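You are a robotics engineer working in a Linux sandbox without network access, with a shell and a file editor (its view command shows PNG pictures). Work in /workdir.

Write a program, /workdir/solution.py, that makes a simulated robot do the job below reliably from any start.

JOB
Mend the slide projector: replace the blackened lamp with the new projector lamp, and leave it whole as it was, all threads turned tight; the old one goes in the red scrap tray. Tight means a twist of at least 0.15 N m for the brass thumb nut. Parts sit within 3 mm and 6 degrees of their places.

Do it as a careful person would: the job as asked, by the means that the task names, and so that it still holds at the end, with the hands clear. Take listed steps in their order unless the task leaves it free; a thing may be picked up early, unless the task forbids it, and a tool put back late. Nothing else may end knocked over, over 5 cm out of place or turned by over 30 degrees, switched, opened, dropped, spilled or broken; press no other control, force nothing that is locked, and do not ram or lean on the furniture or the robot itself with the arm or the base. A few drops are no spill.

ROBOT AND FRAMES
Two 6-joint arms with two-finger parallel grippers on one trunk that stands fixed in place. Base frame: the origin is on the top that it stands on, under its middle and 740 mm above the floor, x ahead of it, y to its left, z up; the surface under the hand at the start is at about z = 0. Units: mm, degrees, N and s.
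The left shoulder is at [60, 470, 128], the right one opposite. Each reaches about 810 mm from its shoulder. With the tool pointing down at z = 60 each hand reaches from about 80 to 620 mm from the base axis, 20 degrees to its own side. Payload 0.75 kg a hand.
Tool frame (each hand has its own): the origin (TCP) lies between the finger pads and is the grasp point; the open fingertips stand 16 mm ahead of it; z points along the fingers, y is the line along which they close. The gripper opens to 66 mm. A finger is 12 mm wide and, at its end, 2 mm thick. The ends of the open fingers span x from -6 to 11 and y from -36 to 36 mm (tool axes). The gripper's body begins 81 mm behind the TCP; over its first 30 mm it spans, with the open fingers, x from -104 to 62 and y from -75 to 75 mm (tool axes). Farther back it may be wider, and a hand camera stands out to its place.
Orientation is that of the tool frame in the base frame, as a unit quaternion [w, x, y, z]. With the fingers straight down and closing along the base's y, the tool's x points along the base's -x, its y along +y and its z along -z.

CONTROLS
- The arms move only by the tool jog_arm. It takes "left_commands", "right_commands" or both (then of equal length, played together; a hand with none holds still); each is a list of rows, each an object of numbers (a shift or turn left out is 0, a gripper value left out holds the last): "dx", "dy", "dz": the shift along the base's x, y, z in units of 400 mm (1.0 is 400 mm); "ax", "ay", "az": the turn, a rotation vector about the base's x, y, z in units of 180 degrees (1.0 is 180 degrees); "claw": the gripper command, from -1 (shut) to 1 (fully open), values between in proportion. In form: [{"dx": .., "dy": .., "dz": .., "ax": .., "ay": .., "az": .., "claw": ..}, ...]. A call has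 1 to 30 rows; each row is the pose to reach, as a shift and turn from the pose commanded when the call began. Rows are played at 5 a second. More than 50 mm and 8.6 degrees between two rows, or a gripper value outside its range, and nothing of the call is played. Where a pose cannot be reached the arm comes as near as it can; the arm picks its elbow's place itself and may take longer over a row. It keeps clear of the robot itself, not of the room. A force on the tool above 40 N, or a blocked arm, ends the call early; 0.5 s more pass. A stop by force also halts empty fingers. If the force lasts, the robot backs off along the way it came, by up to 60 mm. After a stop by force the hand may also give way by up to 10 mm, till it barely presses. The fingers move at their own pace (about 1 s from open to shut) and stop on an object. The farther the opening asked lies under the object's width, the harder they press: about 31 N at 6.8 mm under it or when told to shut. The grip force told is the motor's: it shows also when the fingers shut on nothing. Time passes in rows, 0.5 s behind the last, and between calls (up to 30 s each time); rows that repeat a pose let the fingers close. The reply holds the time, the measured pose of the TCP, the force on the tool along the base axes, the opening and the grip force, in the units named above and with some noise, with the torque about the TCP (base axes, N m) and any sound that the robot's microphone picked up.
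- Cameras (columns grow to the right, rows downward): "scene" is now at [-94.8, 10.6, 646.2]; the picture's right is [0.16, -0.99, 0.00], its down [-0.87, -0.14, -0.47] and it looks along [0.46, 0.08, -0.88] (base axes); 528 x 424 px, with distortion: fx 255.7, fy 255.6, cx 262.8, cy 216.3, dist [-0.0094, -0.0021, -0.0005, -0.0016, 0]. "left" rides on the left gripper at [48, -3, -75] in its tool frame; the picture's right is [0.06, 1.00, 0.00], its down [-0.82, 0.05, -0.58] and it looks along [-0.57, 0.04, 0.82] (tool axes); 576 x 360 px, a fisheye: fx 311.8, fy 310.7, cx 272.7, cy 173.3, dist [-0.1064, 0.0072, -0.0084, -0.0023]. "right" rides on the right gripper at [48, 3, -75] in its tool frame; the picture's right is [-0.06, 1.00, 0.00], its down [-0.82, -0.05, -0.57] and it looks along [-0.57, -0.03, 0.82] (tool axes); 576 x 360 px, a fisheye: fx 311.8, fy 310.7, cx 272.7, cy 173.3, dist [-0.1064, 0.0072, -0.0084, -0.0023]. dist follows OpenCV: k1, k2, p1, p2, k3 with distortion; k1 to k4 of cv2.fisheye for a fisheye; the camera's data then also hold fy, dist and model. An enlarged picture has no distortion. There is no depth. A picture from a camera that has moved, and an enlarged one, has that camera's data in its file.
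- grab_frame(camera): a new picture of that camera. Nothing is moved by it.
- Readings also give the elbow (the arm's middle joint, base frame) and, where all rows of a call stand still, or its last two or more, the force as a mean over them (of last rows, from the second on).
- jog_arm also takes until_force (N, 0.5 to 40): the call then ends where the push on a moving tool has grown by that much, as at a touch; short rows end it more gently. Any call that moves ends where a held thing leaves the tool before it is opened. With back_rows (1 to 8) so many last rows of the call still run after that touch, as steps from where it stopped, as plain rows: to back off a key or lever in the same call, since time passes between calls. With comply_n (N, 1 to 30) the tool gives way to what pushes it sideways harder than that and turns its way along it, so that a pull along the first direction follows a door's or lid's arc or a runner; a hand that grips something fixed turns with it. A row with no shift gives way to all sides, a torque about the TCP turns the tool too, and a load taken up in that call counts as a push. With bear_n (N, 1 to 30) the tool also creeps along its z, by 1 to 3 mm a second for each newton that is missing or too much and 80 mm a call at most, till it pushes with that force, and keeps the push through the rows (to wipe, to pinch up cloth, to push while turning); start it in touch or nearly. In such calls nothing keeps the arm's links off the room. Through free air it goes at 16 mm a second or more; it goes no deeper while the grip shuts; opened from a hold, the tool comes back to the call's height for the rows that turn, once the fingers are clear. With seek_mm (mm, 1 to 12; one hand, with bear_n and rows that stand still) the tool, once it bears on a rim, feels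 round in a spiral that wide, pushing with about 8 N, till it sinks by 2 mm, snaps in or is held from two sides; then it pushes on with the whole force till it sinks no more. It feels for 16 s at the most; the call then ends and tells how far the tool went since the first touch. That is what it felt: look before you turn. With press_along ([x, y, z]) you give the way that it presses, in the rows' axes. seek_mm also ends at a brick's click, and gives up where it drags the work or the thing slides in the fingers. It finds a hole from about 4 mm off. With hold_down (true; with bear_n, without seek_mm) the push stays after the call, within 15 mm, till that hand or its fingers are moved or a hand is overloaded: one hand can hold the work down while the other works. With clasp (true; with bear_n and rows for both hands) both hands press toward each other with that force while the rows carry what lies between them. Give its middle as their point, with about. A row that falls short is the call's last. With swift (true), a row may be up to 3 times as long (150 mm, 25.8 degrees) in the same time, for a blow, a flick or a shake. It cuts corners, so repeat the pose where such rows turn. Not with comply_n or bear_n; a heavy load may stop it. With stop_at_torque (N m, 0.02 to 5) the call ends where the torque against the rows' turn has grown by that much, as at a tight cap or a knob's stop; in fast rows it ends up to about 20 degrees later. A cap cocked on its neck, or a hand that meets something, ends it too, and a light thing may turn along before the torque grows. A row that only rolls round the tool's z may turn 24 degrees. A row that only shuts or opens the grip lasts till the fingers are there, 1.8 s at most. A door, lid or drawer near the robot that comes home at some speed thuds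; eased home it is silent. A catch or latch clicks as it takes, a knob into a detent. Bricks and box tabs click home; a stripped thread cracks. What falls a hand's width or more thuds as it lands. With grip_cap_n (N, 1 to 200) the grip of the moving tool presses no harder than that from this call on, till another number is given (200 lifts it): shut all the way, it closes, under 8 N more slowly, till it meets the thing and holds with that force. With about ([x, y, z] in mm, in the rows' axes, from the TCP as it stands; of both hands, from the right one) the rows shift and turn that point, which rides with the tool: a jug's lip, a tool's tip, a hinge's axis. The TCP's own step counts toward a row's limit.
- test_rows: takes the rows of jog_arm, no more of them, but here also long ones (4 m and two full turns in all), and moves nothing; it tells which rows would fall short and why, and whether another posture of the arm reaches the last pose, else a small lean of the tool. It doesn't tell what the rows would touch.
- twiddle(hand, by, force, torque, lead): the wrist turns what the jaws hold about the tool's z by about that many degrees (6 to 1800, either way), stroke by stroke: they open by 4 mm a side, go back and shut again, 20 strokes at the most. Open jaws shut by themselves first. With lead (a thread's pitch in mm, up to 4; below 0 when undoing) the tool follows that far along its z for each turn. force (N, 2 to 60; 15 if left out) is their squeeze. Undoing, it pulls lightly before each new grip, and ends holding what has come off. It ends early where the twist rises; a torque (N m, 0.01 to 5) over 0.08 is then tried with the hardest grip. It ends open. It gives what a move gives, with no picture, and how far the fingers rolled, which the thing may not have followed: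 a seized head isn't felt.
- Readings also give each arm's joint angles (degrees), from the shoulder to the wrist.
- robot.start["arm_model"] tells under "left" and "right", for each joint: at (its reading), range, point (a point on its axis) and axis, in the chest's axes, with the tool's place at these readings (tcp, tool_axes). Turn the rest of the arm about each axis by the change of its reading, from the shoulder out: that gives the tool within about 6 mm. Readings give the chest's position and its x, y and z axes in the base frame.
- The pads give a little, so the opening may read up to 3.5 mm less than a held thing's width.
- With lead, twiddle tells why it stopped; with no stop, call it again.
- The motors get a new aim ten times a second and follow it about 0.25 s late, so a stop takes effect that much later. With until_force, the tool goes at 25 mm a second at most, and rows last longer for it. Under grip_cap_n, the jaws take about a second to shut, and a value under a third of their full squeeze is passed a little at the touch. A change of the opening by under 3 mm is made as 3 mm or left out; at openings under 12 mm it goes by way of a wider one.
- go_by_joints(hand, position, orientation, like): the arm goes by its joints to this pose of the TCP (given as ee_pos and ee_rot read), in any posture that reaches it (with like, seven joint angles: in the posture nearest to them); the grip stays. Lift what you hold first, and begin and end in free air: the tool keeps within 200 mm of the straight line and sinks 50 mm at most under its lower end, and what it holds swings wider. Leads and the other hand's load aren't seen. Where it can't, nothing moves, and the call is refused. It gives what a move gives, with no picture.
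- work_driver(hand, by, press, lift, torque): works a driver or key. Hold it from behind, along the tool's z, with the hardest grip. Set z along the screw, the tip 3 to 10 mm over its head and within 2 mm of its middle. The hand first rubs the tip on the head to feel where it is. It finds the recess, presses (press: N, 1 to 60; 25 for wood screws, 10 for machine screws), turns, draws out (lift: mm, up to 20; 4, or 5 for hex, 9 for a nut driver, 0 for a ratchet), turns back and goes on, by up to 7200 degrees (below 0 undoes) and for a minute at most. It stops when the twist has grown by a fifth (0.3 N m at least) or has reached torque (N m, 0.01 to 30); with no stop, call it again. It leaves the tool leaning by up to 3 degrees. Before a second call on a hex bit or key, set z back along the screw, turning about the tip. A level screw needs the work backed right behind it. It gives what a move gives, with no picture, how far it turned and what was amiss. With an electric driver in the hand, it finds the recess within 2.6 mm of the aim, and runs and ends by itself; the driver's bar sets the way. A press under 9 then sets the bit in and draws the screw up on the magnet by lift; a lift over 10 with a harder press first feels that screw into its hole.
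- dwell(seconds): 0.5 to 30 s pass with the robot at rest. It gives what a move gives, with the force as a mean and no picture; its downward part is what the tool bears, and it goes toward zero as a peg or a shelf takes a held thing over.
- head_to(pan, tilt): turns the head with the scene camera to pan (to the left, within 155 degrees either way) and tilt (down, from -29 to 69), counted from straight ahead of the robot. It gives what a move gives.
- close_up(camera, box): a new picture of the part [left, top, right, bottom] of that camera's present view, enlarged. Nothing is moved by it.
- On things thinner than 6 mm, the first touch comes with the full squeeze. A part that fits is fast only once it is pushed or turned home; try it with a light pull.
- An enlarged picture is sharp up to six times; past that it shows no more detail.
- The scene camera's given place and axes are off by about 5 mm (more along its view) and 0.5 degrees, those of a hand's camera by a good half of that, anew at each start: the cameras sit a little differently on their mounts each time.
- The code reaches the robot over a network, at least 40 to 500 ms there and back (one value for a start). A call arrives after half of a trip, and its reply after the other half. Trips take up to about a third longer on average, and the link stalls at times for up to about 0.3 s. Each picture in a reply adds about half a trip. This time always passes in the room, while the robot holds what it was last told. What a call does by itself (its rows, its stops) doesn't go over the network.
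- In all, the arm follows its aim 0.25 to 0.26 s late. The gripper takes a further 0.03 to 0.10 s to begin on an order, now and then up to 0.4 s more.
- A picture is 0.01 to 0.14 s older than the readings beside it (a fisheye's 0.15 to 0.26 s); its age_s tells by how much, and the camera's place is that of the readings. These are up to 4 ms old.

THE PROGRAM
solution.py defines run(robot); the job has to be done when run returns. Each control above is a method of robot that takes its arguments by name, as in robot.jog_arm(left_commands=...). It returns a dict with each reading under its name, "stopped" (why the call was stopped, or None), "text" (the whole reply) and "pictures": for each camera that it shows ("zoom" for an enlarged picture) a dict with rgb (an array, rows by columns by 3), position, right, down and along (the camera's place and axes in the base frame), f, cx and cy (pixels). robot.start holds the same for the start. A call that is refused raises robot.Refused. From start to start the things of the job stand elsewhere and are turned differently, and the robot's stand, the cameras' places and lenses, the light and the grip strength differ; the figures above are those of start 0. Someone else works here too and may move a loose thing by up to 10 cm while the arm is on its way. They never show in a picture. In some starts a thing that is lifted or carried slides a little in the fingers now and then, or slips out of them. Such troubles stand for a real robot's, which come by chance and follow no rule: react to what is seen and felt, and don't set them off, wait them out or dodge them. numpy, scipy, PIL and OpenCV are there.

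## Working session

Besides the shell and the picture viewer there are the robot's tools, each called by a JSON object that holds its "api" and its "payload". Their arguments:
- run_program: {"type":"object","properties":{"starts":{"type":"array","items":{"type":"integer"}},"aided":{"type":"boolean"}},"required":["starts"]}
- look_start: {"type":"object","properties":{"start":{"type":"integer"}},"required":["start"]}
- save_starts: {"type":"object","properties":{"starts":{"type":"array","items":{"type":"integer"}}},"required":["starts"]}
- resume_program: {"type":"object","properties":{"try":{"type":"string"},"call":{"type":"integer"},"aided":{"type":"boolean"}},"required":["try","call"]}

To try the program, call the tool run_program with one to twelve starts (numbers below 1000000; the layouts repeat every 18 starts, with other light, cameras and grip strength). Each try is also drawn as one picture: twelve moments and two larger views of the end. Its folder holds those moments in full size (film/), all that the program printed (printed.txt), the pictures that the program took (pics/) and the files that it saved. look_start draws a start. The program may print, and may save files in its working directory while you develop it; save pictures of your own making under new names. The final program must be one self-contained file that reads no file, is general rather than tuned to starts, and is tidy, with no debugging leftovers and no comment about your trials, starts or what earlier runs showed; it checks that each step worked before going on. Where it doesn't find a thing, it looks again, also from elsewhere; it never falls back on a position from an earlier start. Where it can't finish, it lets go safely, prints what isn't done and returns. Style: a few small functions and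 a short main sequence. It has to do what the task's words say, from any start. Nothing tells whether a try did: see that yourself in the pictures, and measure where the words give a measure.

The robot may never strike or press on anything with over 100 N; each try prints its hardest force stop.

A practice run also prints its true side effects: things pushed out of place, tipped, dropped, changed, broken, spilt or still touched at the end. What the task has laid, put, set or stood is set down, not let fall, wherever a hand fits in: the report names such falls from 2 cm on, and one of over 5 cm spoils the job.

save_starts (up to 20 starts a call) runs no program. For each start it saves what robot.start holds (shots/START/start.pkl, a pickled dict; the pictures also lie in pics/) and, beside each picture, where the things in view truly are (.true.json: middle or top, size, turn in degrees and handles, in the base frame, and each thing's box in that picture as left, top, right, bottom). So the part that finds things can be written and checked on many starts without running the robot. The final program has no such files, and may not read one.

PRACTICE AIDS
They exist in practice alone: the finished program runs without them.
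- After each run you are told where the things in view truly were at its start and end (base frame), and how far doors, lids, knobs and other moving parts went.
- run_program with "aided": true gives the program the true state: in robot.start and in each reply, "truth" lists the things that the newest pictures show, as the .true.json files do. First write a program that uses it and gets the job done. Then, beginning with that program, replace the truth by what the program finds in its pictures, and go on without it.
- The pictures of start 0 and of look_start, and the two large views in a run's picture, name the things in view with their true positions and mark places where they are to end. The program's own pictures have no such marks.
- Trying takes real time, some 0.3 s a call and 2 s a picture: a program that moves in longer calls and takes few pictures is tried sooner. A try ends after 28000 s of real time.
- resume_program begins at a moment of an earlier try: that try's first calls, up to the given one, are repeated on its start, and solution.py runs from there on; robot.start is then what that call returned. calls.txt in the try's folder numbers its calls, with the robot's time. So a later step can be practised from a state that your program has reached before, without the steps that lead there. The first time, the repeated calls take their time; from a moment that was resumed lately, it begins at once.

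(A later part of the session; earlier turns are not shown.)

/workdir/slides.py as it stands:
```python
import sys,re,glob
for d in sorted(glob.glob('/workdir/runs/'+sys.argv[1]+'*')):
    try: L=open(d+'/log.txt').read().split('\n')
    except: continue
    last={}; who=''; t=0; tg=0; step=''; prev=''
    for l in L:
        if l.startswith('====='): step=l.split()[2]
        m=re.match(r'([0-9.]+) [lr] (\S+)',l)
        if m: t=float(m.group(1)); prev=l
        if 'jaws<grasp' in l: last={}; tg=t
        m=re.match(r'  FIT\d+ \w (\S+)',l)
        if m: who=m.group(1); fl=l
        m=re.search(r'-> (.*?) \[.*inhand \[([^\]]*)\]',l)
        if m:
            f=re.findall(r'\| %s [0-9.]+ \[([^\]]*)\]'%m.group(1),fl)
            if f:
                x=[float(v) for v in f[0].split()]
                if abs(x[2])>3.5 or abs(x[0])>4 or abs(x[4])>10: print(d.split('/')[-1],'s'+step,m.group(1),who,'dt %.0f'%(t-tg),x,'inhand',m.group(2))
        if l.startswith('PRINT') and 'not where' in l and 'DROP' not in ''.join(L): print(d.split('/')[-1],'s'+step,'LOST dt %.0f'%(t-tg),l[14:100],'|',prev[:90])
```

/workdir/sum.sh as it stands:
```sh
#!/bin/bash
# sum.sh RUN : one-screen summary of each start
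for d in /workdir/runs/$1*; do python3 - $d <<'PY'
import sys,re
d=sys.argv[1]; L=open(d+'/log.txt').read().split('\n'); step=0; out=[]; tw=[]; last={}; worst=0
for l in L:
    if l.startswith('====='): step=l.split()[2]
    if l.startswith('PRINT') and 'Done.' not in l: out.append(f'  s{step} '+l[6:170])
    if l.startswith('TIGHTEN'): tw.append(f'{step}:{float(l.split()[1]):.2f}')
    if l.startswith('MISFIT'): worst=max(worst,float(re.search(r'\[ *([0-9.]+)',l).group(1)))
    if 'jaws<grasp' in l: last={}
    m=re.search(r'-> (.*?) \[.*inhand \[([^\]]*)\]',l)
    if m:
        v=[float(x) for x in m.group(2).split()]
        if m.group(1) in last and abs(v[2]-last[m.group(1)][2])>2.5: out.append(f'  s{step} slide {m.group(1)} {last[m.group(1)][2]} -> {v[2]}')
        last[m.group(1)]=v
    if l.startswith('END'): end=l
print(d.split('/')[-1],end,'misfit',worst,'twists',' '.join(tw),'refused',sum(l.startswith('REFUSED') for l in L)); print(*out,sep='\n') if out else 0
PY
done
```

```bash
cd /workdir && cp final_048.py solution.py; ./sum.sh 052; python3 slides.py 052 | cut -c1-250
```

```text
052_start200039 END t 1035.8 cpu 41 misfit 0.9 twists 11:0.29 12:0.28 refused 0
  s7 slide new lamp 20.5 -> 16.4
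  s7 Trouble: the new lamp is not to be seen approach<grip<hand_over<fetch<put_on
  s7 slide new lamp 16.4 -> 20.6
  s7 slide new lamp 20.6 -> 12.6
  s10 slide hood 128.1 -> 131.7
052_start300013 END t 1100.4 cpu 81 misfit 1.1 twists 11:0.26 11:0.28 12:0.27 refused 0
  s7 slide new lamp 44.3 -> 39.2
052_start500004 END t 1134.0 cpu 25 misfit 1.2 twists 11:0.16 11:0.23 11:0.32 12:0.24 12:0.29 refused 0
  s9 slide heat baffle 1.6 -> 5.6
052_start500014 END t 956.6 cpu 24 misfit 1.0 twists 11:0.19 11:0.35 12:0.31 refused 0
052_start500015 END t 1089.4 cpu 29 misfit 2.8 twists 11:0.30 12:0.27 refused 0
  s3 Trouble: the hood is not where it should be lose<rows<go<lift_out<pick<take_off
  s6 slide old lamp 55.5 -> 51.7
  s7 slide new lamp 38.6 -> 41.5
  s8 Trouble: the chimney does not sit right put_on
  s9 Trouble: the fingers missed the heat baffle grasp<grip<pick<pick_up<fetch<put_on
052_start500019 END t 1082.2 cpu 35 misfit 1.6 twists 11:0.26 11:0.32 12:0.28 refused 0
  s10 slide hood 129.1 -> 134.3
052_start500021 END t 985.3 cpu 28 misfit 1.6 twists 11:0.29 12:0.29 refused 0
  s7 slide new lamp 36.0 -> 32.9
052_start600015 END t 805.6 cpu 56 misfit 0.8 twists  refused 0
  s2 Trouble: the thumb nut is not where it should be lose<sight<onto_nut<unscrew<take_off
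  s7 slide new lamp 34.7 -> 32.1
  s10 Trouble: the hood is not where it should be lose<by_joints<swing<swing<lower_in<seat<put_on
052_start200039 s7 new lamp look<measure<approach dt 17 [-2.9, -0.5, 11.4, -10.5, -2.7, -2.0] inhand 25.1 -4.  16.4
052_start200039 s7 new lamp look<look<measure dt 19 [1.4, 1.7, -3.7, 6.0, 0.7, 2.0] inhand 25.1 -4.  16.4
052_start200039 s7 new lamp look<look<measure dt 19 [1.4, 1.7, -3.7, 6.0, 0.7, 2.0] inhand 25.1 -4.  16.4
052_start200039 s7 new lamp look<look<check_hold dt 51 [4.3, -2.3, 13.2, -4.0, -10.7, -1.6] inhand 12.  -0.8 20.6
052_start200039 s7 new lamp look<look<check_hold dt 51 [4.3, -2.3, 13.2, -4.0, -10.7, -1.6] inhand 12.  -0.8 20.6
052_start200039 s7 new lamp look<measure<approach dt 55 [-1.7, 4.6, 6.2, 0.8, 0.0, 0.5] inhand 11.1  0.8 12.6
052_start200039 s10 hood look<check_hold<lower_in dt 18 [0.2, 0.1, 3.6, -0.1, 0.2, -0.3] inhand   0.6  -0.1 131.7
052_start300013 s2 thumb nut look<check_hold<lift_out dt 2 [0.2, -0.4, -3.8, -0.5, 1.7, 0.3] inhand -4.2  0.2 17.6
052_start300013 s7 new lamp look<check_hold<lift_out dt 3 [-8.7, -0.6, -5.5, -1.1, 4.8, -1.8] inhand  4.9  4.9 44.3
052_start300013 s7 new lamp look<check_hold<lift_out dt 3 [-9.0, -0.6, 0.0, -1.2, -12.0, -1.3] inhand  4.9  4.9 44.3
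052_start300013 s7 new lamp look<check_hold<lift_out dt 3 [9.1, -0.9, 0.6, -0.1, 15.8, -0.6] inhand  4.9  4.9 44.3
052_start300013 s7 new lamp look<check_hold<lift_out dt 3 [7.8, -0.6, 11.8, -0.7, -1.9, 0.3] inhand  4.9  4.9 44.3
052_start300013 s7 new lamp look<check_hold<lift_out dt 3 [-0.1, -0.1, 11.5, 0.3, -4.3, -0.8] inhand  4.9  4.9 44.3
052_start300013 s7 new lamp look<check_hold<lift_out dt 3 [-4.1, -0.6, 4.3, 0.1, 14.1, -3.3] inhand  4.9  4.9 44.3
052_start300013 s7 new lamp look<check_hold<lift_out dt 3 [-4.2, -0.6, 4.3, -0.1, -6.1, -3.1] inhand  4.9  4.9 44.3
052_start300013 s7 new lamp look<check_hold<lift_out dt 3 [-2.3, -1.1, 20.7, -0.7, -13.2, -2.8] inhand  4.9  4.9 44.3
052_start300013 s7 new lamp look<check_hold<lift_out dt 3 [-2.4, -0.4, -4.7, -0.7, 8.5, -1.1] inhand  4.9  4.9 44.3
052_start300013 s7 new lamp look<check_hold<lift_out dt 3 [3.9, -0.2, -4.3, -0.5, -1.3, -0.5] inhand  4.9  4.9 44.3
052_start300013 s7 new lamp look<check_hold<lift_out dt 3 [-1.2, 0.4, -6.0, 0.7, -6.0, 0.0] inhand  4.9  4.9 44.3
052_start300013 s7 new lamp look<check_hold<lift_out dt 3 [8.1, -0.3, -12.7, 0.4, -1.2, -0.4] inhand  4.9  4.9 44.3
052_start300013 s7 new lamp look<look<check_hold dt 34 [1.8, -2.5, -4.1, -0.9, 2.3, -3.0] inhand  4.9  4.9 44.3
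052_start300013 s7 new lamp look<look<check_hold dt 34 [1.8, -2.5, -4.1, -0.9, 2.3, -3.0] inhand  4.9  4.9 44.3
052_start300013 s7 new lamp look<check_hold<hand_over dt 34 [26.9, -2.0, 9.6, -2.7, -0.4, -0.6] inhand  4.9  4.9 44.3
052_start300013 s7 new lamp look<check_hold<hand_over dt 34 [10.6, -1.7, -4.1, -0.5, -5.8, -0.8] inhand  4.9  4.9 44.3
052_start300013 s7 new lamp look<check_hold<hand_over dt 34 [7.0, -0.8, 2.2, -0.2, -2.2, -0.4] inhand  4.9  4.9 44.3
052_start300013 s7 new lamp look<check_hold<hand_over dt 34 [-4.1, -0.4, 3.3, 0.2, 13.6, -3.5] inhand  4.9  4.9 44.3
052_start300013 s7 new lamp look<check_hold<hand_over dt 34 [5.1, -1.4, -7.5, -0.9, -13.0, -3.7] inhand  4.9  4.9 44.3
052_start300013 s7 new lamp look<check_hold<hand_over dt 34 [19.2, -1.3, 10.5, -2.3, 2.3, -1.8] inhand  4.9  4.9 44.3
052_start300013 s7 new lamp look<check_hold<hand_over dt 34 [14.8, 0.8, -39.4, 1.3, -5.4, -0.3] inhand  4.9  4.9 44.3
052_start300013 s7 new lamp look<check_hold<hand_over dt 34 [5.6, 0.4, -10.4, 0.3, 12.8, -0.4] inhand  4.9  4.9 44.3
052_start300013 s7 new lamp look<check_hold<hand_over dt 34 [25.0, -1.2, 9.4, -1.2, -0.7, 2.6] inhand  4.9  4.9 44.3
052_start300013 s7 new lamp look<measure<approach dt 56 [-6.4, 1.0, 3.7, 0.2, -0.3, -0.1] inhand  5.  -0.6 39.2
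052_start500004 s9 heat baffle look<check_hold<lower_in dt 21 [0.0, -0.0, 4.0, 0.2, 0.6, 0.0] inhand -0.   0.4  5.6
052_start500014 s4 heat baffle look<check_hold<lift_out dt 6 [-0.5, 1.6, 5.1, 0.3, -0.1, 0.1] inhand -0.1 -0.4  9.5
052_start500015 s2 thumb nut look<look<check_hold dt 3 [-2.5, 0.2, -4.9, 0.1, 0.3, 0.1] inhand -4.9  0.3  8.8
052_start500015 s2 thumb nut look<look<check_hold dt 3 [-2.5, 0.2, -4.9, 0.1, 0.3, 0.1] inhand -4.9  0.3  8.8
052_start500015 s3 LOST dt 6  the hood is not where it should be lose<rows<go<lift_out<pick<take_off | 258.8 l go<lift_out<pick P[  2.    0.2 239.5] ln[-0.3 -0.2] j6 79 lag[-0.3  0.  12.5  0. ]
052_start500015 s6 old lamp look<check_hold<lift_out dt 9 [2.8, 0.2, -7.2, 0.2, -0.8, -0.2] inhand  0.5  3.2 56. 
052_start500015 s6 old lamp look<measure<approach dt 20 [4.3, 0.3, 6.9, -1.0, 0.5, 1.1] inhand  2.6  3.4 51.7
052_start500015 s7 new lamp look<measure<approach dt 16 [-4.5, 0.5, -5.1, 1.8, 0.2, 0.1] inhand -0.  -3.7 38.6
052_start500015 s11 thumb nut look<check_hold<lift_out dt 3 [0.9, 0.8, -3.6, 1.0, -0.5, -0.3] inhand -0.6  0.5  9.5
052_start500019 s6 old lamp look<check_hold<lift_out dt 6 [1.7, -0.2, -3.8, 0.3, -0.5, 0.0] inhand  0.2  0.7 60.2
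052_start500019 s10 hood look<check_hold<lower_in dt 18 [-0.1, 0.0, 5.2, 0.2, 0.4, 0.1] inhand  -1.3   0.  134.3
052_start500021 s6 old lamp look<check_hold<lift_out dt 6 [1.2, -0.4, -4.5, 0.2, -0.4, 0.1] inhand -0.4  0.3 59.9
052_start600015 s2 LOST dt 36  the thumb nut is not where it should be lose<sight<onto_nut<unscrew<take_off | 150.1 l swing<swing<reach P[ -0.   36.6 222.3] ln[0.1 0.1] j6 -160 lag F[0.0, -0.5, 1.9] M
052_start600015 s4 heat baffle look<check_hold<lift_out dt 4 [0.6, -0.8, 5.8, 0.0, 0.2, -0.2] inhand 0.8 0.6 9.7
052_start600015 s6 old lamp look<check_hold<lift_out dt 8 [1.1, -0.6, -3.6, 0.1, -0.4, -0.0] inhand -0.4  1.  61.8
052_start600015 s7 new lamp look<check_hold<lift_out dt 3 [-2.4, 0.3, 4.7, 0.1, -0.6, -0.3] inhand  2.  -0.2 33.7
052_start600015 s10 LOST dt 7  the hood is not where it should be lose<by_joints<swing<swing<lower_in<seat<put_on | 722.8 l swing<swing<lower_in B[-145.2  309.6  245.6] ln[ 0.2 -0.1] j6 -7 lag F[1.1, 0.8, -
```

View /workdir/runs/052_start600015/film.png

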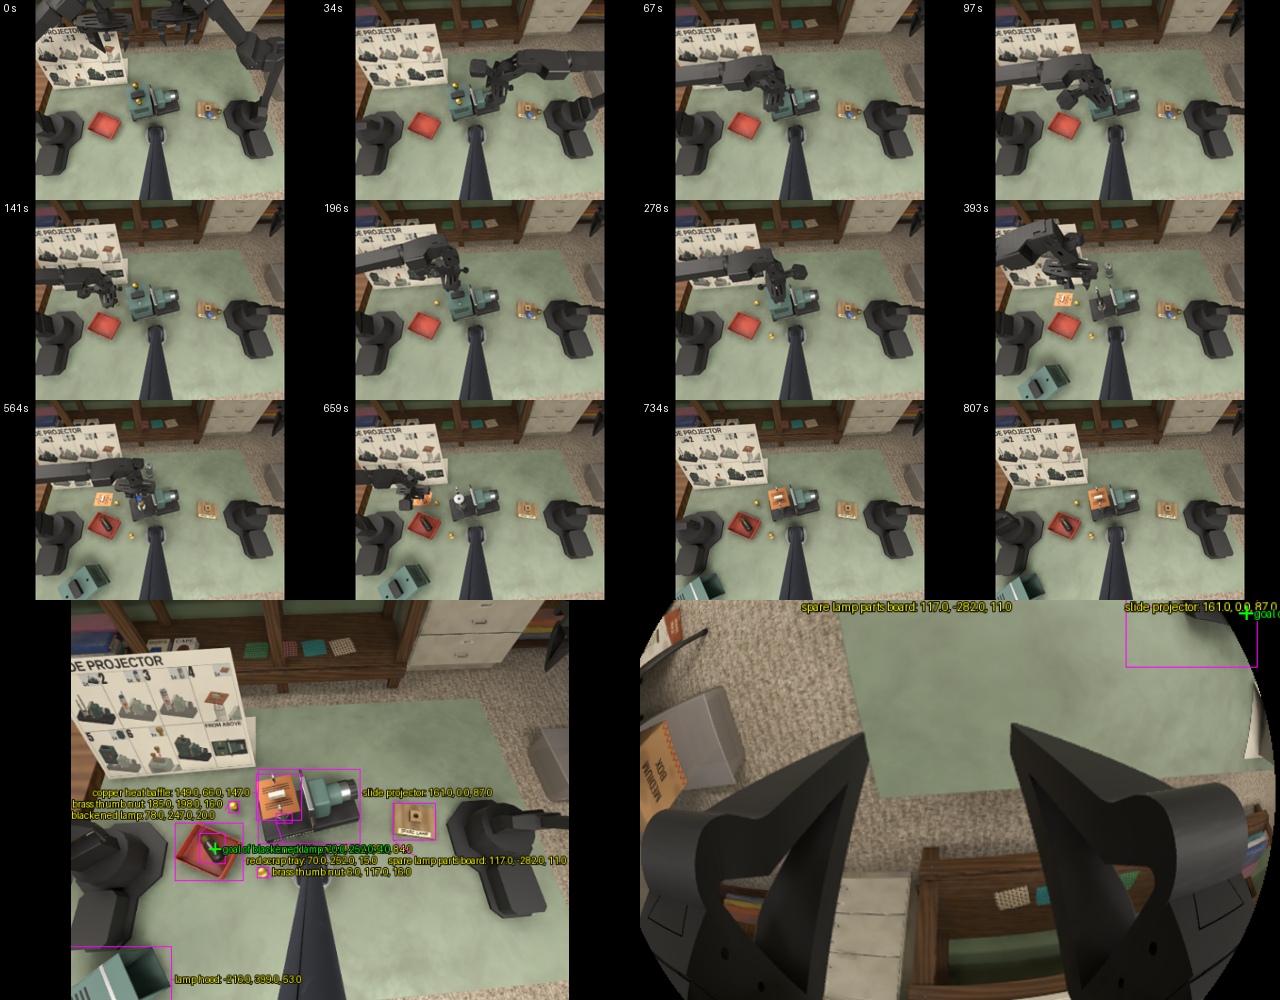

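```bash
cd /workdir && grep -n "STEP 10" -A60 runs/052_start600015/log.txt | cut -c1-200 | sed -n 8,62p; sed -n '/^def table_hue/,/^def shifts/p' src/b_fit.py | head -120
```

```text
620-707.9 l go<reach<approach B[-182.1  279.7  170.4] ln[ 0.1 -0.4] j6 -5 lag[-2.9  1.8  1.7 -0.8] F[-0.6, -1.2, 2.8] Mz0.04 w38.2/0.1  
621-  FIT81 l look<measure<approach 0.97 n359 0.0s  | hood 0.99 [ 0.3 -0.2 -2.6  0.1 -0.1  0. ]
622-   -> hood [-180.4  281.2   69.1] axis [-0.01  0.    1.  ] yaw -143 err [ 5.4 -2.2  3.9] tilt [0]
623-708.9 l go<settle<approach B[-182.1  279.6  167.4] ln[0.6 0.1] j6 -5 lag[-3.6  0.7  3.9 -0.2] F[0.5, -0.1, 0.1] Mz-0.08 w38.2/0.1  
624-709.6 l go<settle<approach B[-182.9  279.9  167.5] ln[ 0.4 -0.1] j6 -5 lag[-3.1  0.1  3.7 -0.3] F[0.5, 0.1, 0.7] Mz-0.07 w38.2/0.0  
625-710.6 l go<feel<grip B[-183.4  280.1  158.9] ln[ 0.7 -0.1] j6 -5 lag[-1.3  0.9  1.8 -0.7] F[0.1, 0.2, 1.8] Mz0.06 w38.2/0.1  
626-711.6 l go<feel<grip B[-183.7  280.3  149.9] ln[ 0.6 -0. ] j6 -5 lag[ 1.  -1.8  1.8  0.3] F[-0.8, 0.1, 2.4] Mz0.03 w38.2/0.1  
627-712.4 l go<feel<grip B[-183.9  280.2  142.7] ln[ 0.4 -0.2] j6 -5 lag[ 1.2 -1.8  0.7  0.5] F[-0.6, 0.4, 6.5] Mz-0.07 w38.2/0.1  
628-713.1 l go<settle<grip B[-183.9  280.2  142.7] ln[ 0.4 -0.2] j6 -5 lag[ 1.3 -1.8  0.7 -0.3] F[1.2, 2.3, 5.4] Mz0.04 w38.2/0.1  
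629-713.9 l go<settle<grip B[-183.9  280.2  142.7] ln[ 0.4 -0.2] j6 -5 lag[ 1.7 -2.1  0.  -0.3] F[-0.6, 2.4, 7.0] Mz0.1 w38.2/0.2  
630-714.9 l jaws<grasp<grip B[-183.5  279.7  142.7] ln[ 0.5 -0.2] j6 -6 lag[ 1.3 -1.6  0.   0.2] F[-0.1, 2.1, 6.5] Mz0.09 w23.8/29.0  
631-715.7 l jaws<grasp<grip B[-183.5  279.7  142.7] ln[ 0.5 -0.2] j6 -6 lag[ 1.3 -1.6  0.   0.2] F[0.6, 2.3, 6.0] Mz0.05 w23.8/28.9  
632-717.9 l go<lift_out<pick B[-182.8  279.9  150.1] ln[1.  0.2] j6 -6 lag[-2.7 -4.7 14.3  0.3] F[-2.0, 0.2, -7.5] Mz0.09 w23.8/29.0  
633-718.7 l go<settle<lift_out B[-183.4  279.4  150.6] ln[ 0.7 -0.1] j6 -6 lag[-2.5 -4.  13.6  0.7] F[-0.6, -1.6, -6.0] Mz-0.07 w23.8/29.1  
634-719.9 l go<lift_out<pick B[-182.1  280.1  171. ] ln[0.8 0.2] j6 -6 lag[-2.8 -4.  15.2  0.3] F[-1.2, 0.6, -8.1] Mz0.05 w23.8/28.7  
635-  FIT82 l look<check_hold<lift_out 0.95 n355 0.0s  | hood 0.99 [-0.6 -0.9 -2.4  0.   0.1  0. ]
636-   -> hood [-179.7  281.3  100.2] axis [-0.01 -0.    1.  ] yaw -143 inhand [ -0.1   0.7 128.1] [ 0.  0. -1.] err [ 6.7 -1.3  0.8] tilt [0]
637-722.1 l carry<swing<swing B[-145.4  309.3  244.1] ln[0.4 0.1] j6 -7 lag[-0.2 -0.7  9.6 -0.1] F[-0.1, 0.9, -1.7] Mz0.04 w24.5/0.0  
638-722.8 l swing<swing<lower_in B[-145.2  309.6  245.6] ln[ 0.2 -0.1] j6 -7 lag F[1.1, 0.8, -0.8] Mz-0.02 w0.0/21.1 stopped (left hand): the held thing left the tool; the commanded pose is now the me
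639-PRINT Trouble: the hood is not where it should be lose<by_joints<swing<swing<lower_in<seat<put_on
640-723.6 l jaws<withdraw<back_off B[-145.2  309.6  245.6] ln[ 0.2 -0.1] j6 -7 lag[-0.4 -0.5  7.1 -0.2] F[0.6, -0.2, -0.6] Mz-0.03 w0.0/20.8  
641-724.4 l go<feel<withdraw B[-145.2  309.5  247.6] ln[0.7 0.3] j6 -7 lag[-1.6 -1.4  9.4 -0.2] F[3.2, 2.1, -2.0] Mz-0.03 w0.0/20.9  
642-725.4 l go<feel<withdraw B[-145.4  310.2  253.8] ln[0.6 0.4] j6 -7 lag[ 0.2 -0.7 12.9 -0.1] F[-0.8, 1.4, -2.6] Mz0.05 w0.0/21.3  
643-726.4 l go<feel<withdraw B[-144.6  309.5  260.3] ln[0.7 0.2] j6 -7 lag[-0.  -0.5 12.4 -0.1] F[1.1, 0.3, -3.4] Mz-0.05 w0.0/21.2  
644-727.3 l go<feel<withdraw B[-144.4  310.   266.4] ln[0.6 0.1] j6 -6 lag[-0.6 -0.1 12.3 -0.3] F[0.5, -1.3, -2.9] Mz-0.03 w0.0/21.4  
645-728.1 l go<feel<withdraw B[-145.1  310.2  272. ] ln[0.6 0.3] j6 -7 lag[-1.6 -1.7  8.9 -0.7] F[2.8, 2.4, -4.6] Mz0.09 w0.0/20.9  
646-728.9 l go<feel<withdraw B[-145.1  310.1  277.6] ln[0.7 0.4] j6 -7 lag[-1.1 -1.6  8.9 -0.4] F[2.7, 1.7, -3.5] Mz0.02 w0.0/21.3  
647-730.0 l jaws<withdraw<back_off B[-145.4  309.9  278. ] ln[0.7 0.3] j6 -7 lag[-0.8 -1.4  8.5 -0.4] F[0.7, 1.3, -1.3] Mz0.01 w29.9/0.1  
648-732.3 l swing<swing<swing B[137.7 244.5 311.4] ln[ 1.6 -1.3] j6 -3 lag F[0.3, 0.1, -3.4] Mz-0.08 w29.9/0.0  
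649-734.4 l swing<swing<swing B[275.7 475.  341.5] ln[4.  1.4] j6 -0 lag F[0.7, -0.8, -3.3] Mz-0.04 w29.9/0.1  
650-  FIT83 h look<spot<find 0.24 n439 0.8s  | hood 0.25 [ -1.2 -12.   -2.6  -0.2   0.5  -0.9]
651-   -> hood [-181.6  289.4   72.6] axis [0. 0. 1.] yaw 36 err [-34.4 109.6 -19.7] tilt [90]
652-  FIT84 h look<spot<find 0.52 n141 0.4s  | hood 0.56 [-4.7  6.6  1.   0.4  0.1 -1.4]
653-   -> hood [-248.7  424.9   72.6] axis [0. 0. 1.] yaw 36 err [ 32.7 -25.9 -19.7] tilt [90]
654-  FIT85 h look<spot<find 0.33 n150 0.4s  | hood 0.42 [-10.8 -10.5  -1.9   0.8   0.9   3.8]
655-   -> hood [-238.1  438.    72.6] axis [0. 0. 1.] yaw 108 err [ 22.1 -39.  -19.7] tilt [90]
656-  FIT86 h look<spot<find 0.22 n246 0.5s  | hood 0.29 [-3.3  2.5  0.8  0.2 -1.1  0.3]
657-   -> hood [-237.2  427.9   72.6] axis [0. 0. 1.] yaw 0 err [ 21.2 -28.9 -19.7] tilt [90]
658-  FIT87 h look<spot<find 0.24 n433 0.8s  | hood 0.29 [20.9 20.2  4.5  0.5  0.1 -1.4]
659-   -> hood [-183.1  290.    72.6] axis [0. 0. 1.] yaw 36 err [-32.9 109.  -19.7] tilt [90]
660-  FIT88 h look<spot<find 0.53 n141 0.4s  | hood 0.55 [-5.9  6.2  0.9  0.5  0.  -1.4]
661-   -> hood [-247.4  425.3   72.6] axis [0. 0. 1.] yaw 36 err [ 31.4 -26.3 -19.7] tilt [90]
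662-  FIT89 h look<spot<find 0.33 n150 0.4s  | hood 0.42 [-11.1 -11.   -2.1   1.    0.9   4.6]
663-   -> hood [-238.3  438.1   72.6] axis [0. 0. 1.] yaw 108 err [ 22.3 -39.1 -19.7] tilt [90]
664-  FIT90 h look<spot<find 0.43 n97 0.4s  | hood 0.47 [-19.8   3.2   1.4   0.    0.4  -7.7]
665-   -> hood [-260.3  393.1   72.6] axis [0. 0. 1.] yaw 12 err [ 44.3   5.9 -19.7] tilt [90]
666-743.0 l swing<swing<peer B[-64.1 381.  181.6] ln[-0.3  0.2] j6 -4 lag F[-0.8, -2.8, 2.2] Mz0.06 w29.9/0.2  
667-  FIT91 l look<spot<find 0.38 n127 0.9s  | hood 0.48 [-12.4  -0.5  -0.9   0.3  -0.5   7.3]
668-   -> hood [-134.2  441.    72.6] axis [0. 0. 1.] yaw 156 err [-81.8 -42.  -19.7] tilt [90]
669-  FIT92 l look<spot<find 0.36 n156 0.9s  | hood 0.46 [ 5.6 -7.7 -0.9  1.1  0.6  4. ]
670-   -> hood [-147.4  452.9   72.6] axis [0. 0. 1.] yaw 120 err [-68.6 -53.9 -19.7] tilt [90]
671-  FIT93 l look<spot<find 0.48 n168 0.8s  | hood 0.54 [-4.6 22.8 -1.6 -0.5 -1.2 -1. ]
672-   -> hood [-133.8  436.6   72.6] axis [0. 0. 1.] yaw 0 err [-82.2 -37.6 -19.7] tilt [90]
673-  FIT94 l look<spot<find 0.41 n140 0.9s  | hood 0.51 [-17.7   9.6   6.1  -0.2   0.   -3.8]
def table_hue(view):
    """The commonest colour of what lies in front of the robot."""
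    spots = np.mgrid[0:450:8, -400:400:8, 0:1].reshape(3, -1).T
    q = apply(inv(view.T), spots)
    uv = view.pixels(q).round().astype(int)
    uv = uv[view.inside(uv) & (q[:, 2] > 50)]
    seen = view.hues[uv[:, 1], uv[:, 0]]
    seen = seen[seen[:, 2] > np.percentile(seen[:, 2], 80) - 0.6]
    hue = np.median(seen, 0)
    for reach in (0.12, 0.08, 0.05, 0.05):
        hue = np.median(seen[np.linalg.norm(seen[:, :2] - hue[:2], axis=1) < reach], 0)
    return hue


def tinted(view, table, tint):
    """For each pixel, from 0 to 1, how well it shows this tint."""
    off = view.hues - table.astype(np.float32)
    light = np.clip(2.5 * off[..., 2] + 2.6, 0, 1)
    if tint == 'dark':
        return 1 - np.clip(2.5 * off[..., 2] + 1.7, 0, 1)
    if tint == 'table':
        return light * np.exp(-0.5 * ((off[..., :2] ** 2).sum(2) / 0.04 ** 2 + (np.maximum(off[..., 2], 0) / 0.2) ** 2))
    want = np.float32(TINTS[tint])
    much = np.clip(off[..., :2] @ want / (want @ want), 0.7, 1.7)
    near = np.exp(-0.5 * ((off[..., :2] - much[..., None] * want) ** 2).sum(2) / (0.02 + 0.2 * norm(want)) ** 2)
    return near * light if tint == 'steel' else near


def paint(view, scene, value=lambda piece: 1):
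    """A picture of scene = [(pieces, pose in the camera's frame)], each piece with its value."""
    out = np.zeros((view.h, view.w), np.uint8)
    pieces = [(s, apply(T, s.pts)) for some, T in scene for s in some if isinstance(s, Solid)]
    for s, q in sorted(pieces, key=lambda p: -np.linalg.norm(p[1], axis=1).mean()):
        if q[:, 2].max() > 20:
            uv = np.clip(view.pixels(q), -4000, 4000).round().astype(np.int32)
            cv2.fillConvexPoly(out, cv2.convexHull(uv), value(s))
    return out


def on_level(view, uv, z):
    """Where the ray through a pixel is at this height."""
    ray = view.T[:3, :3] @ view.rays(np.asarray(uv, float))
    return view.T[:3, 3] + ray * (z - view.T[2, 3]) / min(ray[2], -0.05)


def guesses(view, thing, parts, others, likely):
    """Poses of a thing on the table (with its parts, [(pieces, pose on it)]) that suit the colours, best first.

    others: what else is known to be in the picture; likely(point) tells where the thing may be."""
    values, table, eye = {tint: i + 1 for i, tint in enumerate(TINTS)}, table_hue(view), inv(view.T)
    covered = cv2.dilate(paint(view, others), np.ones((3, 3))) > 0
    maps = {values[tint]: np.where(covered, 0, 2 * tinted(view, table, tint) ** 0.5 - 1).astype(np.float32)
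            for tint in {s.tint for some, _ in parts for s in some if s.tint}}
    _, _, stats, centres = cv2.connectedComponentsWithStats(np.uint8(maps[values[thing.tint]] > 0.3))
    blobs = [centres[i] for i in np.argsort(-stats[:, 4]) if i and stats[i, 4] > 5]
    rated = []
    for rest in thing.rests:
        height, period = apply(rest, thing.centre)[2], thing.period if rest[2, 2] ** 2 > 0.5 else 360
        seeds = [p for p in (on_level(view, uv, height) for uv in blobs[:60]) if likely(p)]
        for seed, yaw in product(seeds[:5], np.arange(0, max(period, 1), 12)):
            T = thing.resting(seed, yaw, rest)
            drawn = paint(view, [(some, eye @ T @ at) for some, at in parts], lambda s: values.get(s.tint, 99))
            cover, shift = slide(drawn, maps)
            rated.append((cover, pose(on_level(view, view.pixels(apply(eye, seed)) + shift, seed[2]) - seed) @ T))
    distinct = []
    for cover, T in sorted(rated, key=lambda g: -g[0]):
        apart = all(norm(gap(T, other) * np.repeat((1, 0.8), 3)) > 30 for other in distinct)
        if len(distinct) < 4 and cover > 0.05 and apart and likely(apply(T, thing.centre)):
            distinct.append(T)
    return distinct


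def slide(drawn, maps):
    """How well, from -1 to 1, a drawing's values can be laid on their maps, and the shift that does it."""
    x, y, w, h = cv2.boundingRect(drawn)
    if w * h < 9 or w * h > drawn.size * 0.9:
        return -1., np.zeros(2)
    r, total, weight = int(0.5 * max(w, h)) + 2, 0, 0
    for value, m in maps.items():
        mask = np.float32(drawn[y:y + h, x:x + w] == value)
        if mask.any():
            window = cv2.getRectSubPix(m, (w + 2 * r, h + 2 * r), (x + (w - 1) / 2, y + (h - 1) / 2))
            total = total + cv2.matchTemplate(window, mask, cv2.TM_CCORR) / mask.sum() ** 0.7
            weight += mask.sum() ** 0.3
    if not weight:
        return -1., np.zeros(2)
    _, best, _, at = cv2.minMaxLoc(total)
    return best / weight, np.array(at, float) - r
```

```bash
cd /workdir && cat fits.py; grep "FIT" runs/052_start300013/log.txt | grep "new lamp" | cut -c1-170 | sed -n '1,12p'; echo; grep -n "STEP 7" -A200 runs/052_start200039/log.txt | grep "FIT\|->\|PRINT" | cut -c1-200 | head -30
```

```text
"""fits.py RUN scale cols i j k.. | a-b  -> pics/a.png"""
import sys,pickle,glob,cv2,numpy as np
ims=pickle.load(open(glob.glob(f'/workdir/runs/{sys.argv[1]}*/ims.pkl')[0],'rb')); sc=float(sys.argv[2]); cols=int(sys.argv[3]); ix=[]
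for a in sys.argv[4:]: ix+=list(range(int(a.split('-')[0]),min(int(a.split('-')[-1])+1,len(ims))))
I=[cv2.resize(cv2.imdecode(np.frombuffer(ims[i],np.uint8),1),None,fx=sc,fy=sc,interpolation=cv2.INTER_AREA) for i in ix]
w=max(i.shape[1] for i in I);h=max(i.shape[0] for i in I); cols=min(cols,len(I)); W=np.zeros((h*((len(I)+cols-1)//cols),w*cols,3),np.uint8)
for k,i in enumerate(I): W[h*(k//cols):h*(k//cols)+i.shape[0],w*(k%cols):w*(k%cols)+i.shape[1]]=i
cv2.imwrite('/workdir/pics/a.png',W)
  FIT16 h look<spot<survey 0.90 n286 0.0s  | new lamp 0.96 [ 0.9 -0.5  4.1 -0.3  0.6  0.4]
  FIT48 r look<measure<approach 0.93 n316 0.0s  | new lamp 0.97 [ 2.7  2.   2.4 -0.8 -1.3  0. ]
  FIT50 r look<measure<approach 0.95 n339 0.0s  | new lamp 0.97 [-0.6  0.1 -0.1 -1.   0.6  0. ]
  FIT51 r look<check_hold<lift_out 0.38 n297 0.0s  | new lamp 0.43 [-1.  -1.1  1.  -0.3 -0.8 -3.8]
  FIT52 r look<look<check_hold 0.50 n261 1.5s  | new lamp 0.67 [-0.7 -3.7  0.2 -1.4 -0.7 -2.3]
  FIT53 r look<check_hold<lift_out 0.40 n133 1.4s  | new lamp 0.59 [-8.7 -0.6 -5.5 -1.1  4.8 -1.8]
  FIT54 r look<check_hold<lift_out 0.41 n127 1.4s  | new lamp 0.54 [ -9.   -0.6   0.   -1.2 -12.   -1.3]
  FIT55 r look<check_hold<lift_out 0.37 n261 1.4s  | new lamp 0.48 [ 9.1 -0.9  0.6 -0.1 15.8 -0.6]
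  FIT56 r look<check_hold<lift_out 0.34 n241 1.4s  | new lamp 0.50 [ 7.8 -0.6 11.8 -0.7 -1.9  0.3]
  FIT57 r look<check_hold<lift_out 0.35 n214 1.3s  | new lamp 0.51 [-0.1 -0.1 11.5  0.3 -4.3 -0.8]
  FIT58 r look<check_hold<lift_out 0.36 n190 1.4s  | new lamp 0.48 [-4.1 -0.6  4.3  0.1 14.1 -3.3]
  FIT59 r look<check_hold<lift_out 0.37 n189 1.5s  | new lamp 0.48 [-4.2 -0.6  4.3 -0.1 -6.1 -3.1]

358-  FIT49 r look<measure<approach 0.92 n301 0.0s  | lamp board 0.95 [ 2.   2.1  0.1  0.2 -0.1 -0.8]
359-   -> lamp board [ 225.9 -282.     9.1] axis [ 0. -0.  1.] yaw -97 err [1.1 3.  1.9] tilt [0]
360-  FIT50 r look<measure<approach 0.16 n339 1.5s  | new lamp 0.20 [-2.1 15.7  0.2  0.2 -2.   2. ]
361-   -> new lamp [ 172.  -254.6   20.4] axis [-0.96 -0.2  -0.18] yaw 14 err [23.  91.6 -4.4] tilt [90]
362-  FIT51 r look<spot<find 0.70 n21 0.6s  | new lamp 0.70 [-3.8 -5.  -0.6 -0.3  0.1  7.6]
363-   -> new lamp [ 195.8 -166.8   17.4] axis [-0.18 -0.98  0.  ] yaw -116 err [-0.8  3.8 -1.4] tilt [90]
364-  FIT52 r look<spot<find 0.00 n0 0.3s 
365-   -> new lamp [ 211.7 -172.2   18. ] axis [-0.67 -0.74  0.  ] yaw -132 err [-16.7   9.2  -2. ] tilt [90]
366-  FIT53 r look<spot<find 0.27 n18 0.8s  | new lamp 0.33 [-2.2 -0.6 -0.2 -0.4  0.8  1.4]
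367-   -> new lamp [ 218.7 -185.1   18. ] axis [-0.91 -0.41  0.  ] yaw -156 err [-23.7  22.1  -2. ] tilt [90]
370-  FIT54 r look<measure<approach 0.84 n353 0.2s  | new lamp 0.92 [-0.1  1.1 -0.9  1.1  1.1  0.5]
371-   -> new lamp [ 195.7 -165.7   16.4] axis [-0.17 -0.99 -0.01] yaw 145 err [-0.7  2.7 -0.4] tilt [90]
374-  FIT55 r look<measure<approach 0.88 n415 0.1s  | new lamp 0.95 [-0.3 -0.6 -1.5 -0.  -0.1  0.4]
375-   -> new lamp [ 195.4 -166.3   14.9] axis [-0.17 -0.99 -0.01] yaw 144 err [-0.4  3.3  1.1] tilt [90]
385-  FIT56 r look<check_hold<lift_out 0.86 n384 0.1s  | new lamp 0.91 [ 1.8 -0.1 -1.1 -0.1 -0.  -0.7]
386-   -> new lamp [ 195.3 -166.9   45.9] axis [-0.16 -0.99 -0.01] yaw 54 inhand [11.5  0.2 20.2] [ 1.   -0.   -0.01] err [-0.3  2.9 -0.9] tilt [90]
390-  FIT57 r look<check_hold<hand_over 0.86 n373 0.1s  | new lamp 0.90 [ 0.3  0.  -0.4 -0.   0.5  0.1]
391-   -> new lamp [261.6  -5.  287.8] axis [-0.28  0.66  0.7 ] yaw 113 inhand [11.8  0.2 20.5] [ 1. -0.  0.] err [-0.6  4.  -0.8] tilt [44]
394-  FIT58 l look<measure<approach 0.79 n209 0.4s  | new lamp 0.90 [ -2.9  -0.5  11.4 -10.5  -2.7  -2. ]
395-   -> new lamp [258.7  -5.5 299.2] axis [-0.28  0.78  0.56] yaw 113 inhand [25.1 -4.  16.4] [0.98 0.01 0.19] err [  2.3   4.5 -12.2] tilt [44]
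398-  FIT59 l look<measure<approach 0.58 n291 0.0s  | new lamp 0.65 [-0.5 -0.2  0.1 -2.5  1.5 -0.2]
399-  FIT60 l look<look<measure 0.64 n274 0.9s  | new lamp 0.76 [ 1.4  1.7 -3.7  6.   0.7  2. ]
400-   -> new lamp [258.7  -5.5 299.2] axis [-0.28  0.78  0.56] yaw 113 inhand [25.1 -4.  16.4] [0.98 0.01 0.19] err [  2.3   4.5 -12.2] tilt [44]
401-   -> new lamp [258.7  -5.5 299.2] axis [-0.28  0.78  0.56] yaw 113 inhand [25.1 -4.  16.4] [0.98 0.01 0.19] err [  2.3   4.5 -12.2] tilt [44]
402-PRINT Trouble: the new lamp is not to be seen approach<grip<hand_over<fetch<put_on
419-  FIT61 r look<check_hold<hand_over 0.43 n339 0.0s  | new lamp 0.56 [ 0.5 -0.1  2.5 -0.2  3.   1. ]
420-  FIT62 r look<look<check_hold 0.77 n275 0.8s  | new lamp 0.91 [  4.3  -2.3  13.2  -4.  -10.7  -1.6]
421-   -> new lamp [262.3  -1.5 275. ] axis [-0.25  0.5   0.83] yaw 118 inhand [12.  -0.8 20.6] [ 1.   -0.07  0.01] err [-0.3  4.5 -1. ] tilt [33]
422-   -> new lamp [262.3  -1.5 275. ] axis [-0.25  0.5   0.83] yaw 118 inhand [12.  -0.8 20.6] [ 1.   -0.07  0.01] err [-0.3  4.5 -1. ] tilt [33]
425-  FIT63 l look<measure<approach 0.95 n279 0.0s  | new lamp 0.98 [-1.7  4.6  6.2  0.8  0.   0.5]
```

```bash
cd /workdir && python3 fits.py 052_start300013 0.6 3 48 50 51 52 53 57 && cp pics/a.png pics/a1.png && python3 fits.py 052_start200039 0.6 3 56 57 58 59 62 63 && python3 -c "
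import cv2,numpy as np
a,b=cv2.imread('pics/a1.png'),cv2.imread('pics/a.png'); cv2.imwrite('pics/a.png',np.vstack([a,b]))"; grep -n "FIT50 " -A16 runs/052_start300013/log.txt | cut -c1-200
```

```text
361:  FIT50 r look<measure<approach 0.95 n339 0.0s  | new lamp 0.97 [-0.6  0.1 -0.1 -1.   0.6  0. ]
362-   -> new lamp [ 164.6 -314.6   24.4] axis [ 0.92 -0.4   0.02] yaw -87 err [ 0.4  2.6 -0.4] tilt [90]
363-478.2 r go<settle<approach B[ 165.9 -307.5   58.6] ln[ -3.6 -10.5] j6 97 lag[2.3 5.7 3.9 0.2] F[-1.4, -3.8, -0.8] Mz0.06 w46.0/0.1  
364-479.2 r go<feel<grip B[ 163.4 -309.3   49.8] ln[ -3.5 -10.8] j6 96 lag[ 0.4 -0.4 -0.9  0.2] F[1.7, -0.2, 2.6] Mz-0.02 w46.0/0.0  
365-480.2 r go<feel<grip B[ 163.4 -311.9   40.4] ln[ -3.7 -10.8] j6 96 lag[ 1.4 -0.7 -0.5  0. ] F[-0.2, 0.1, 2.4] Mz-0.09 w46.0/0.0  
366-481.1 r go<feel<grip B[ 162.4 -314.4   31.4] ln[ -3.8 -10.7] j6 97 lag[ 1.9 -0.  -0.3  0. ] F[-0.4, 1.2, 2.1] Mz-0.1 w46.0/0.0  
367-482.1 r go<feel<grip B[ 165.6 -310.7   31.9] ln[ -3.5 -10.4] j6 97 lag[ 3.6  4.5  3.6 -0.6] F[-2.5, -3.8, -0.4] Mz0.05 w46.0/0.1  
368-482.9 r go<settle<grip B[ 163.3 -313.9   31.9] ln[ -3.7 -10.8] j6 96 lag[-1.1  0.3  2.4  0.1] F[3.3, 4.0, -2.0] Mz0.05 w46.0/0.1  
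369-483.9 r go<settle<grip B[ 164.3 -309.1   33.9] ln[ -3.2 -10.3] j6 96 lag[4.  5.6 4.8 0.3] F[-0.7, -1.7, -2.7] Mz-0.03 w46.0/0.0  
370-485.3 r jaws<grasp<grip B[ 165.2 -307.7   34.1] ln[-2.9 -9.7] j6 97 lag[3.  4.2 4.5 0.1] F[0.2, -1.1, 0.8] Mz0.08 w30.4/26.2  
371-486.1 r jaws<grasp<grip B[ 165.2 -307.6   34.2] ln[-3.  -9.7] j6 96 lag[3.  4.1 4.4 0.2] F[0.0, -0.3, -0.8] Mz-0.01 w30.4/25.7  
372-487.6 r go<lift_out<pick B[ 165.9 -307.6   42.7] ln[ -2.8 -10. ] j6 96 lag[3.3 5.5 7.1 0.4] F[-0.6, -1.5, -4.3] Mz-0.06 w30.4/26.2  
373-488.8 r go<lift_out<pick B[ 165.5 -307.4   64.4] ln[-3.  -9.8] j6 97 lag[ 3.8  4.8  6.9 -0.2] F[-0.6, -0.9, -3.4] Mz-0.06 w30.4/26.4  
374-  FIT51 r look<check_hold<lift_out 0.38 n297 0.0s  | new lamp 0.43 [-1.  -1.1  1.  -0.3 -0.8 -3.8]
375-  FIT52 r look<look<check_hold 0.50 n261 1.5s  | new lamp 0.67 [-0.7 -3.7  0.2 -1.4 -0.7 -2.3]
376-   -> new lamp [ 163.3 -316.6   55.1] axis [ 0.92 -0.39  0.02] yaw -109 inhand [ 4.9  4.9 44.3] [ 1.   -0.    0.01] err [ 2.7  7.6 -1.1] tilt [90]
377-   -> new lamp [ 163.3 -316.6   55.1] axis [ 0.92 -0.39  0.02] yaw -109 inhand [ 4.9  4.9 44.3] [ 1.   -0.    0.01] err [ 2.7  7.6 -1.1] tilt [90]
```

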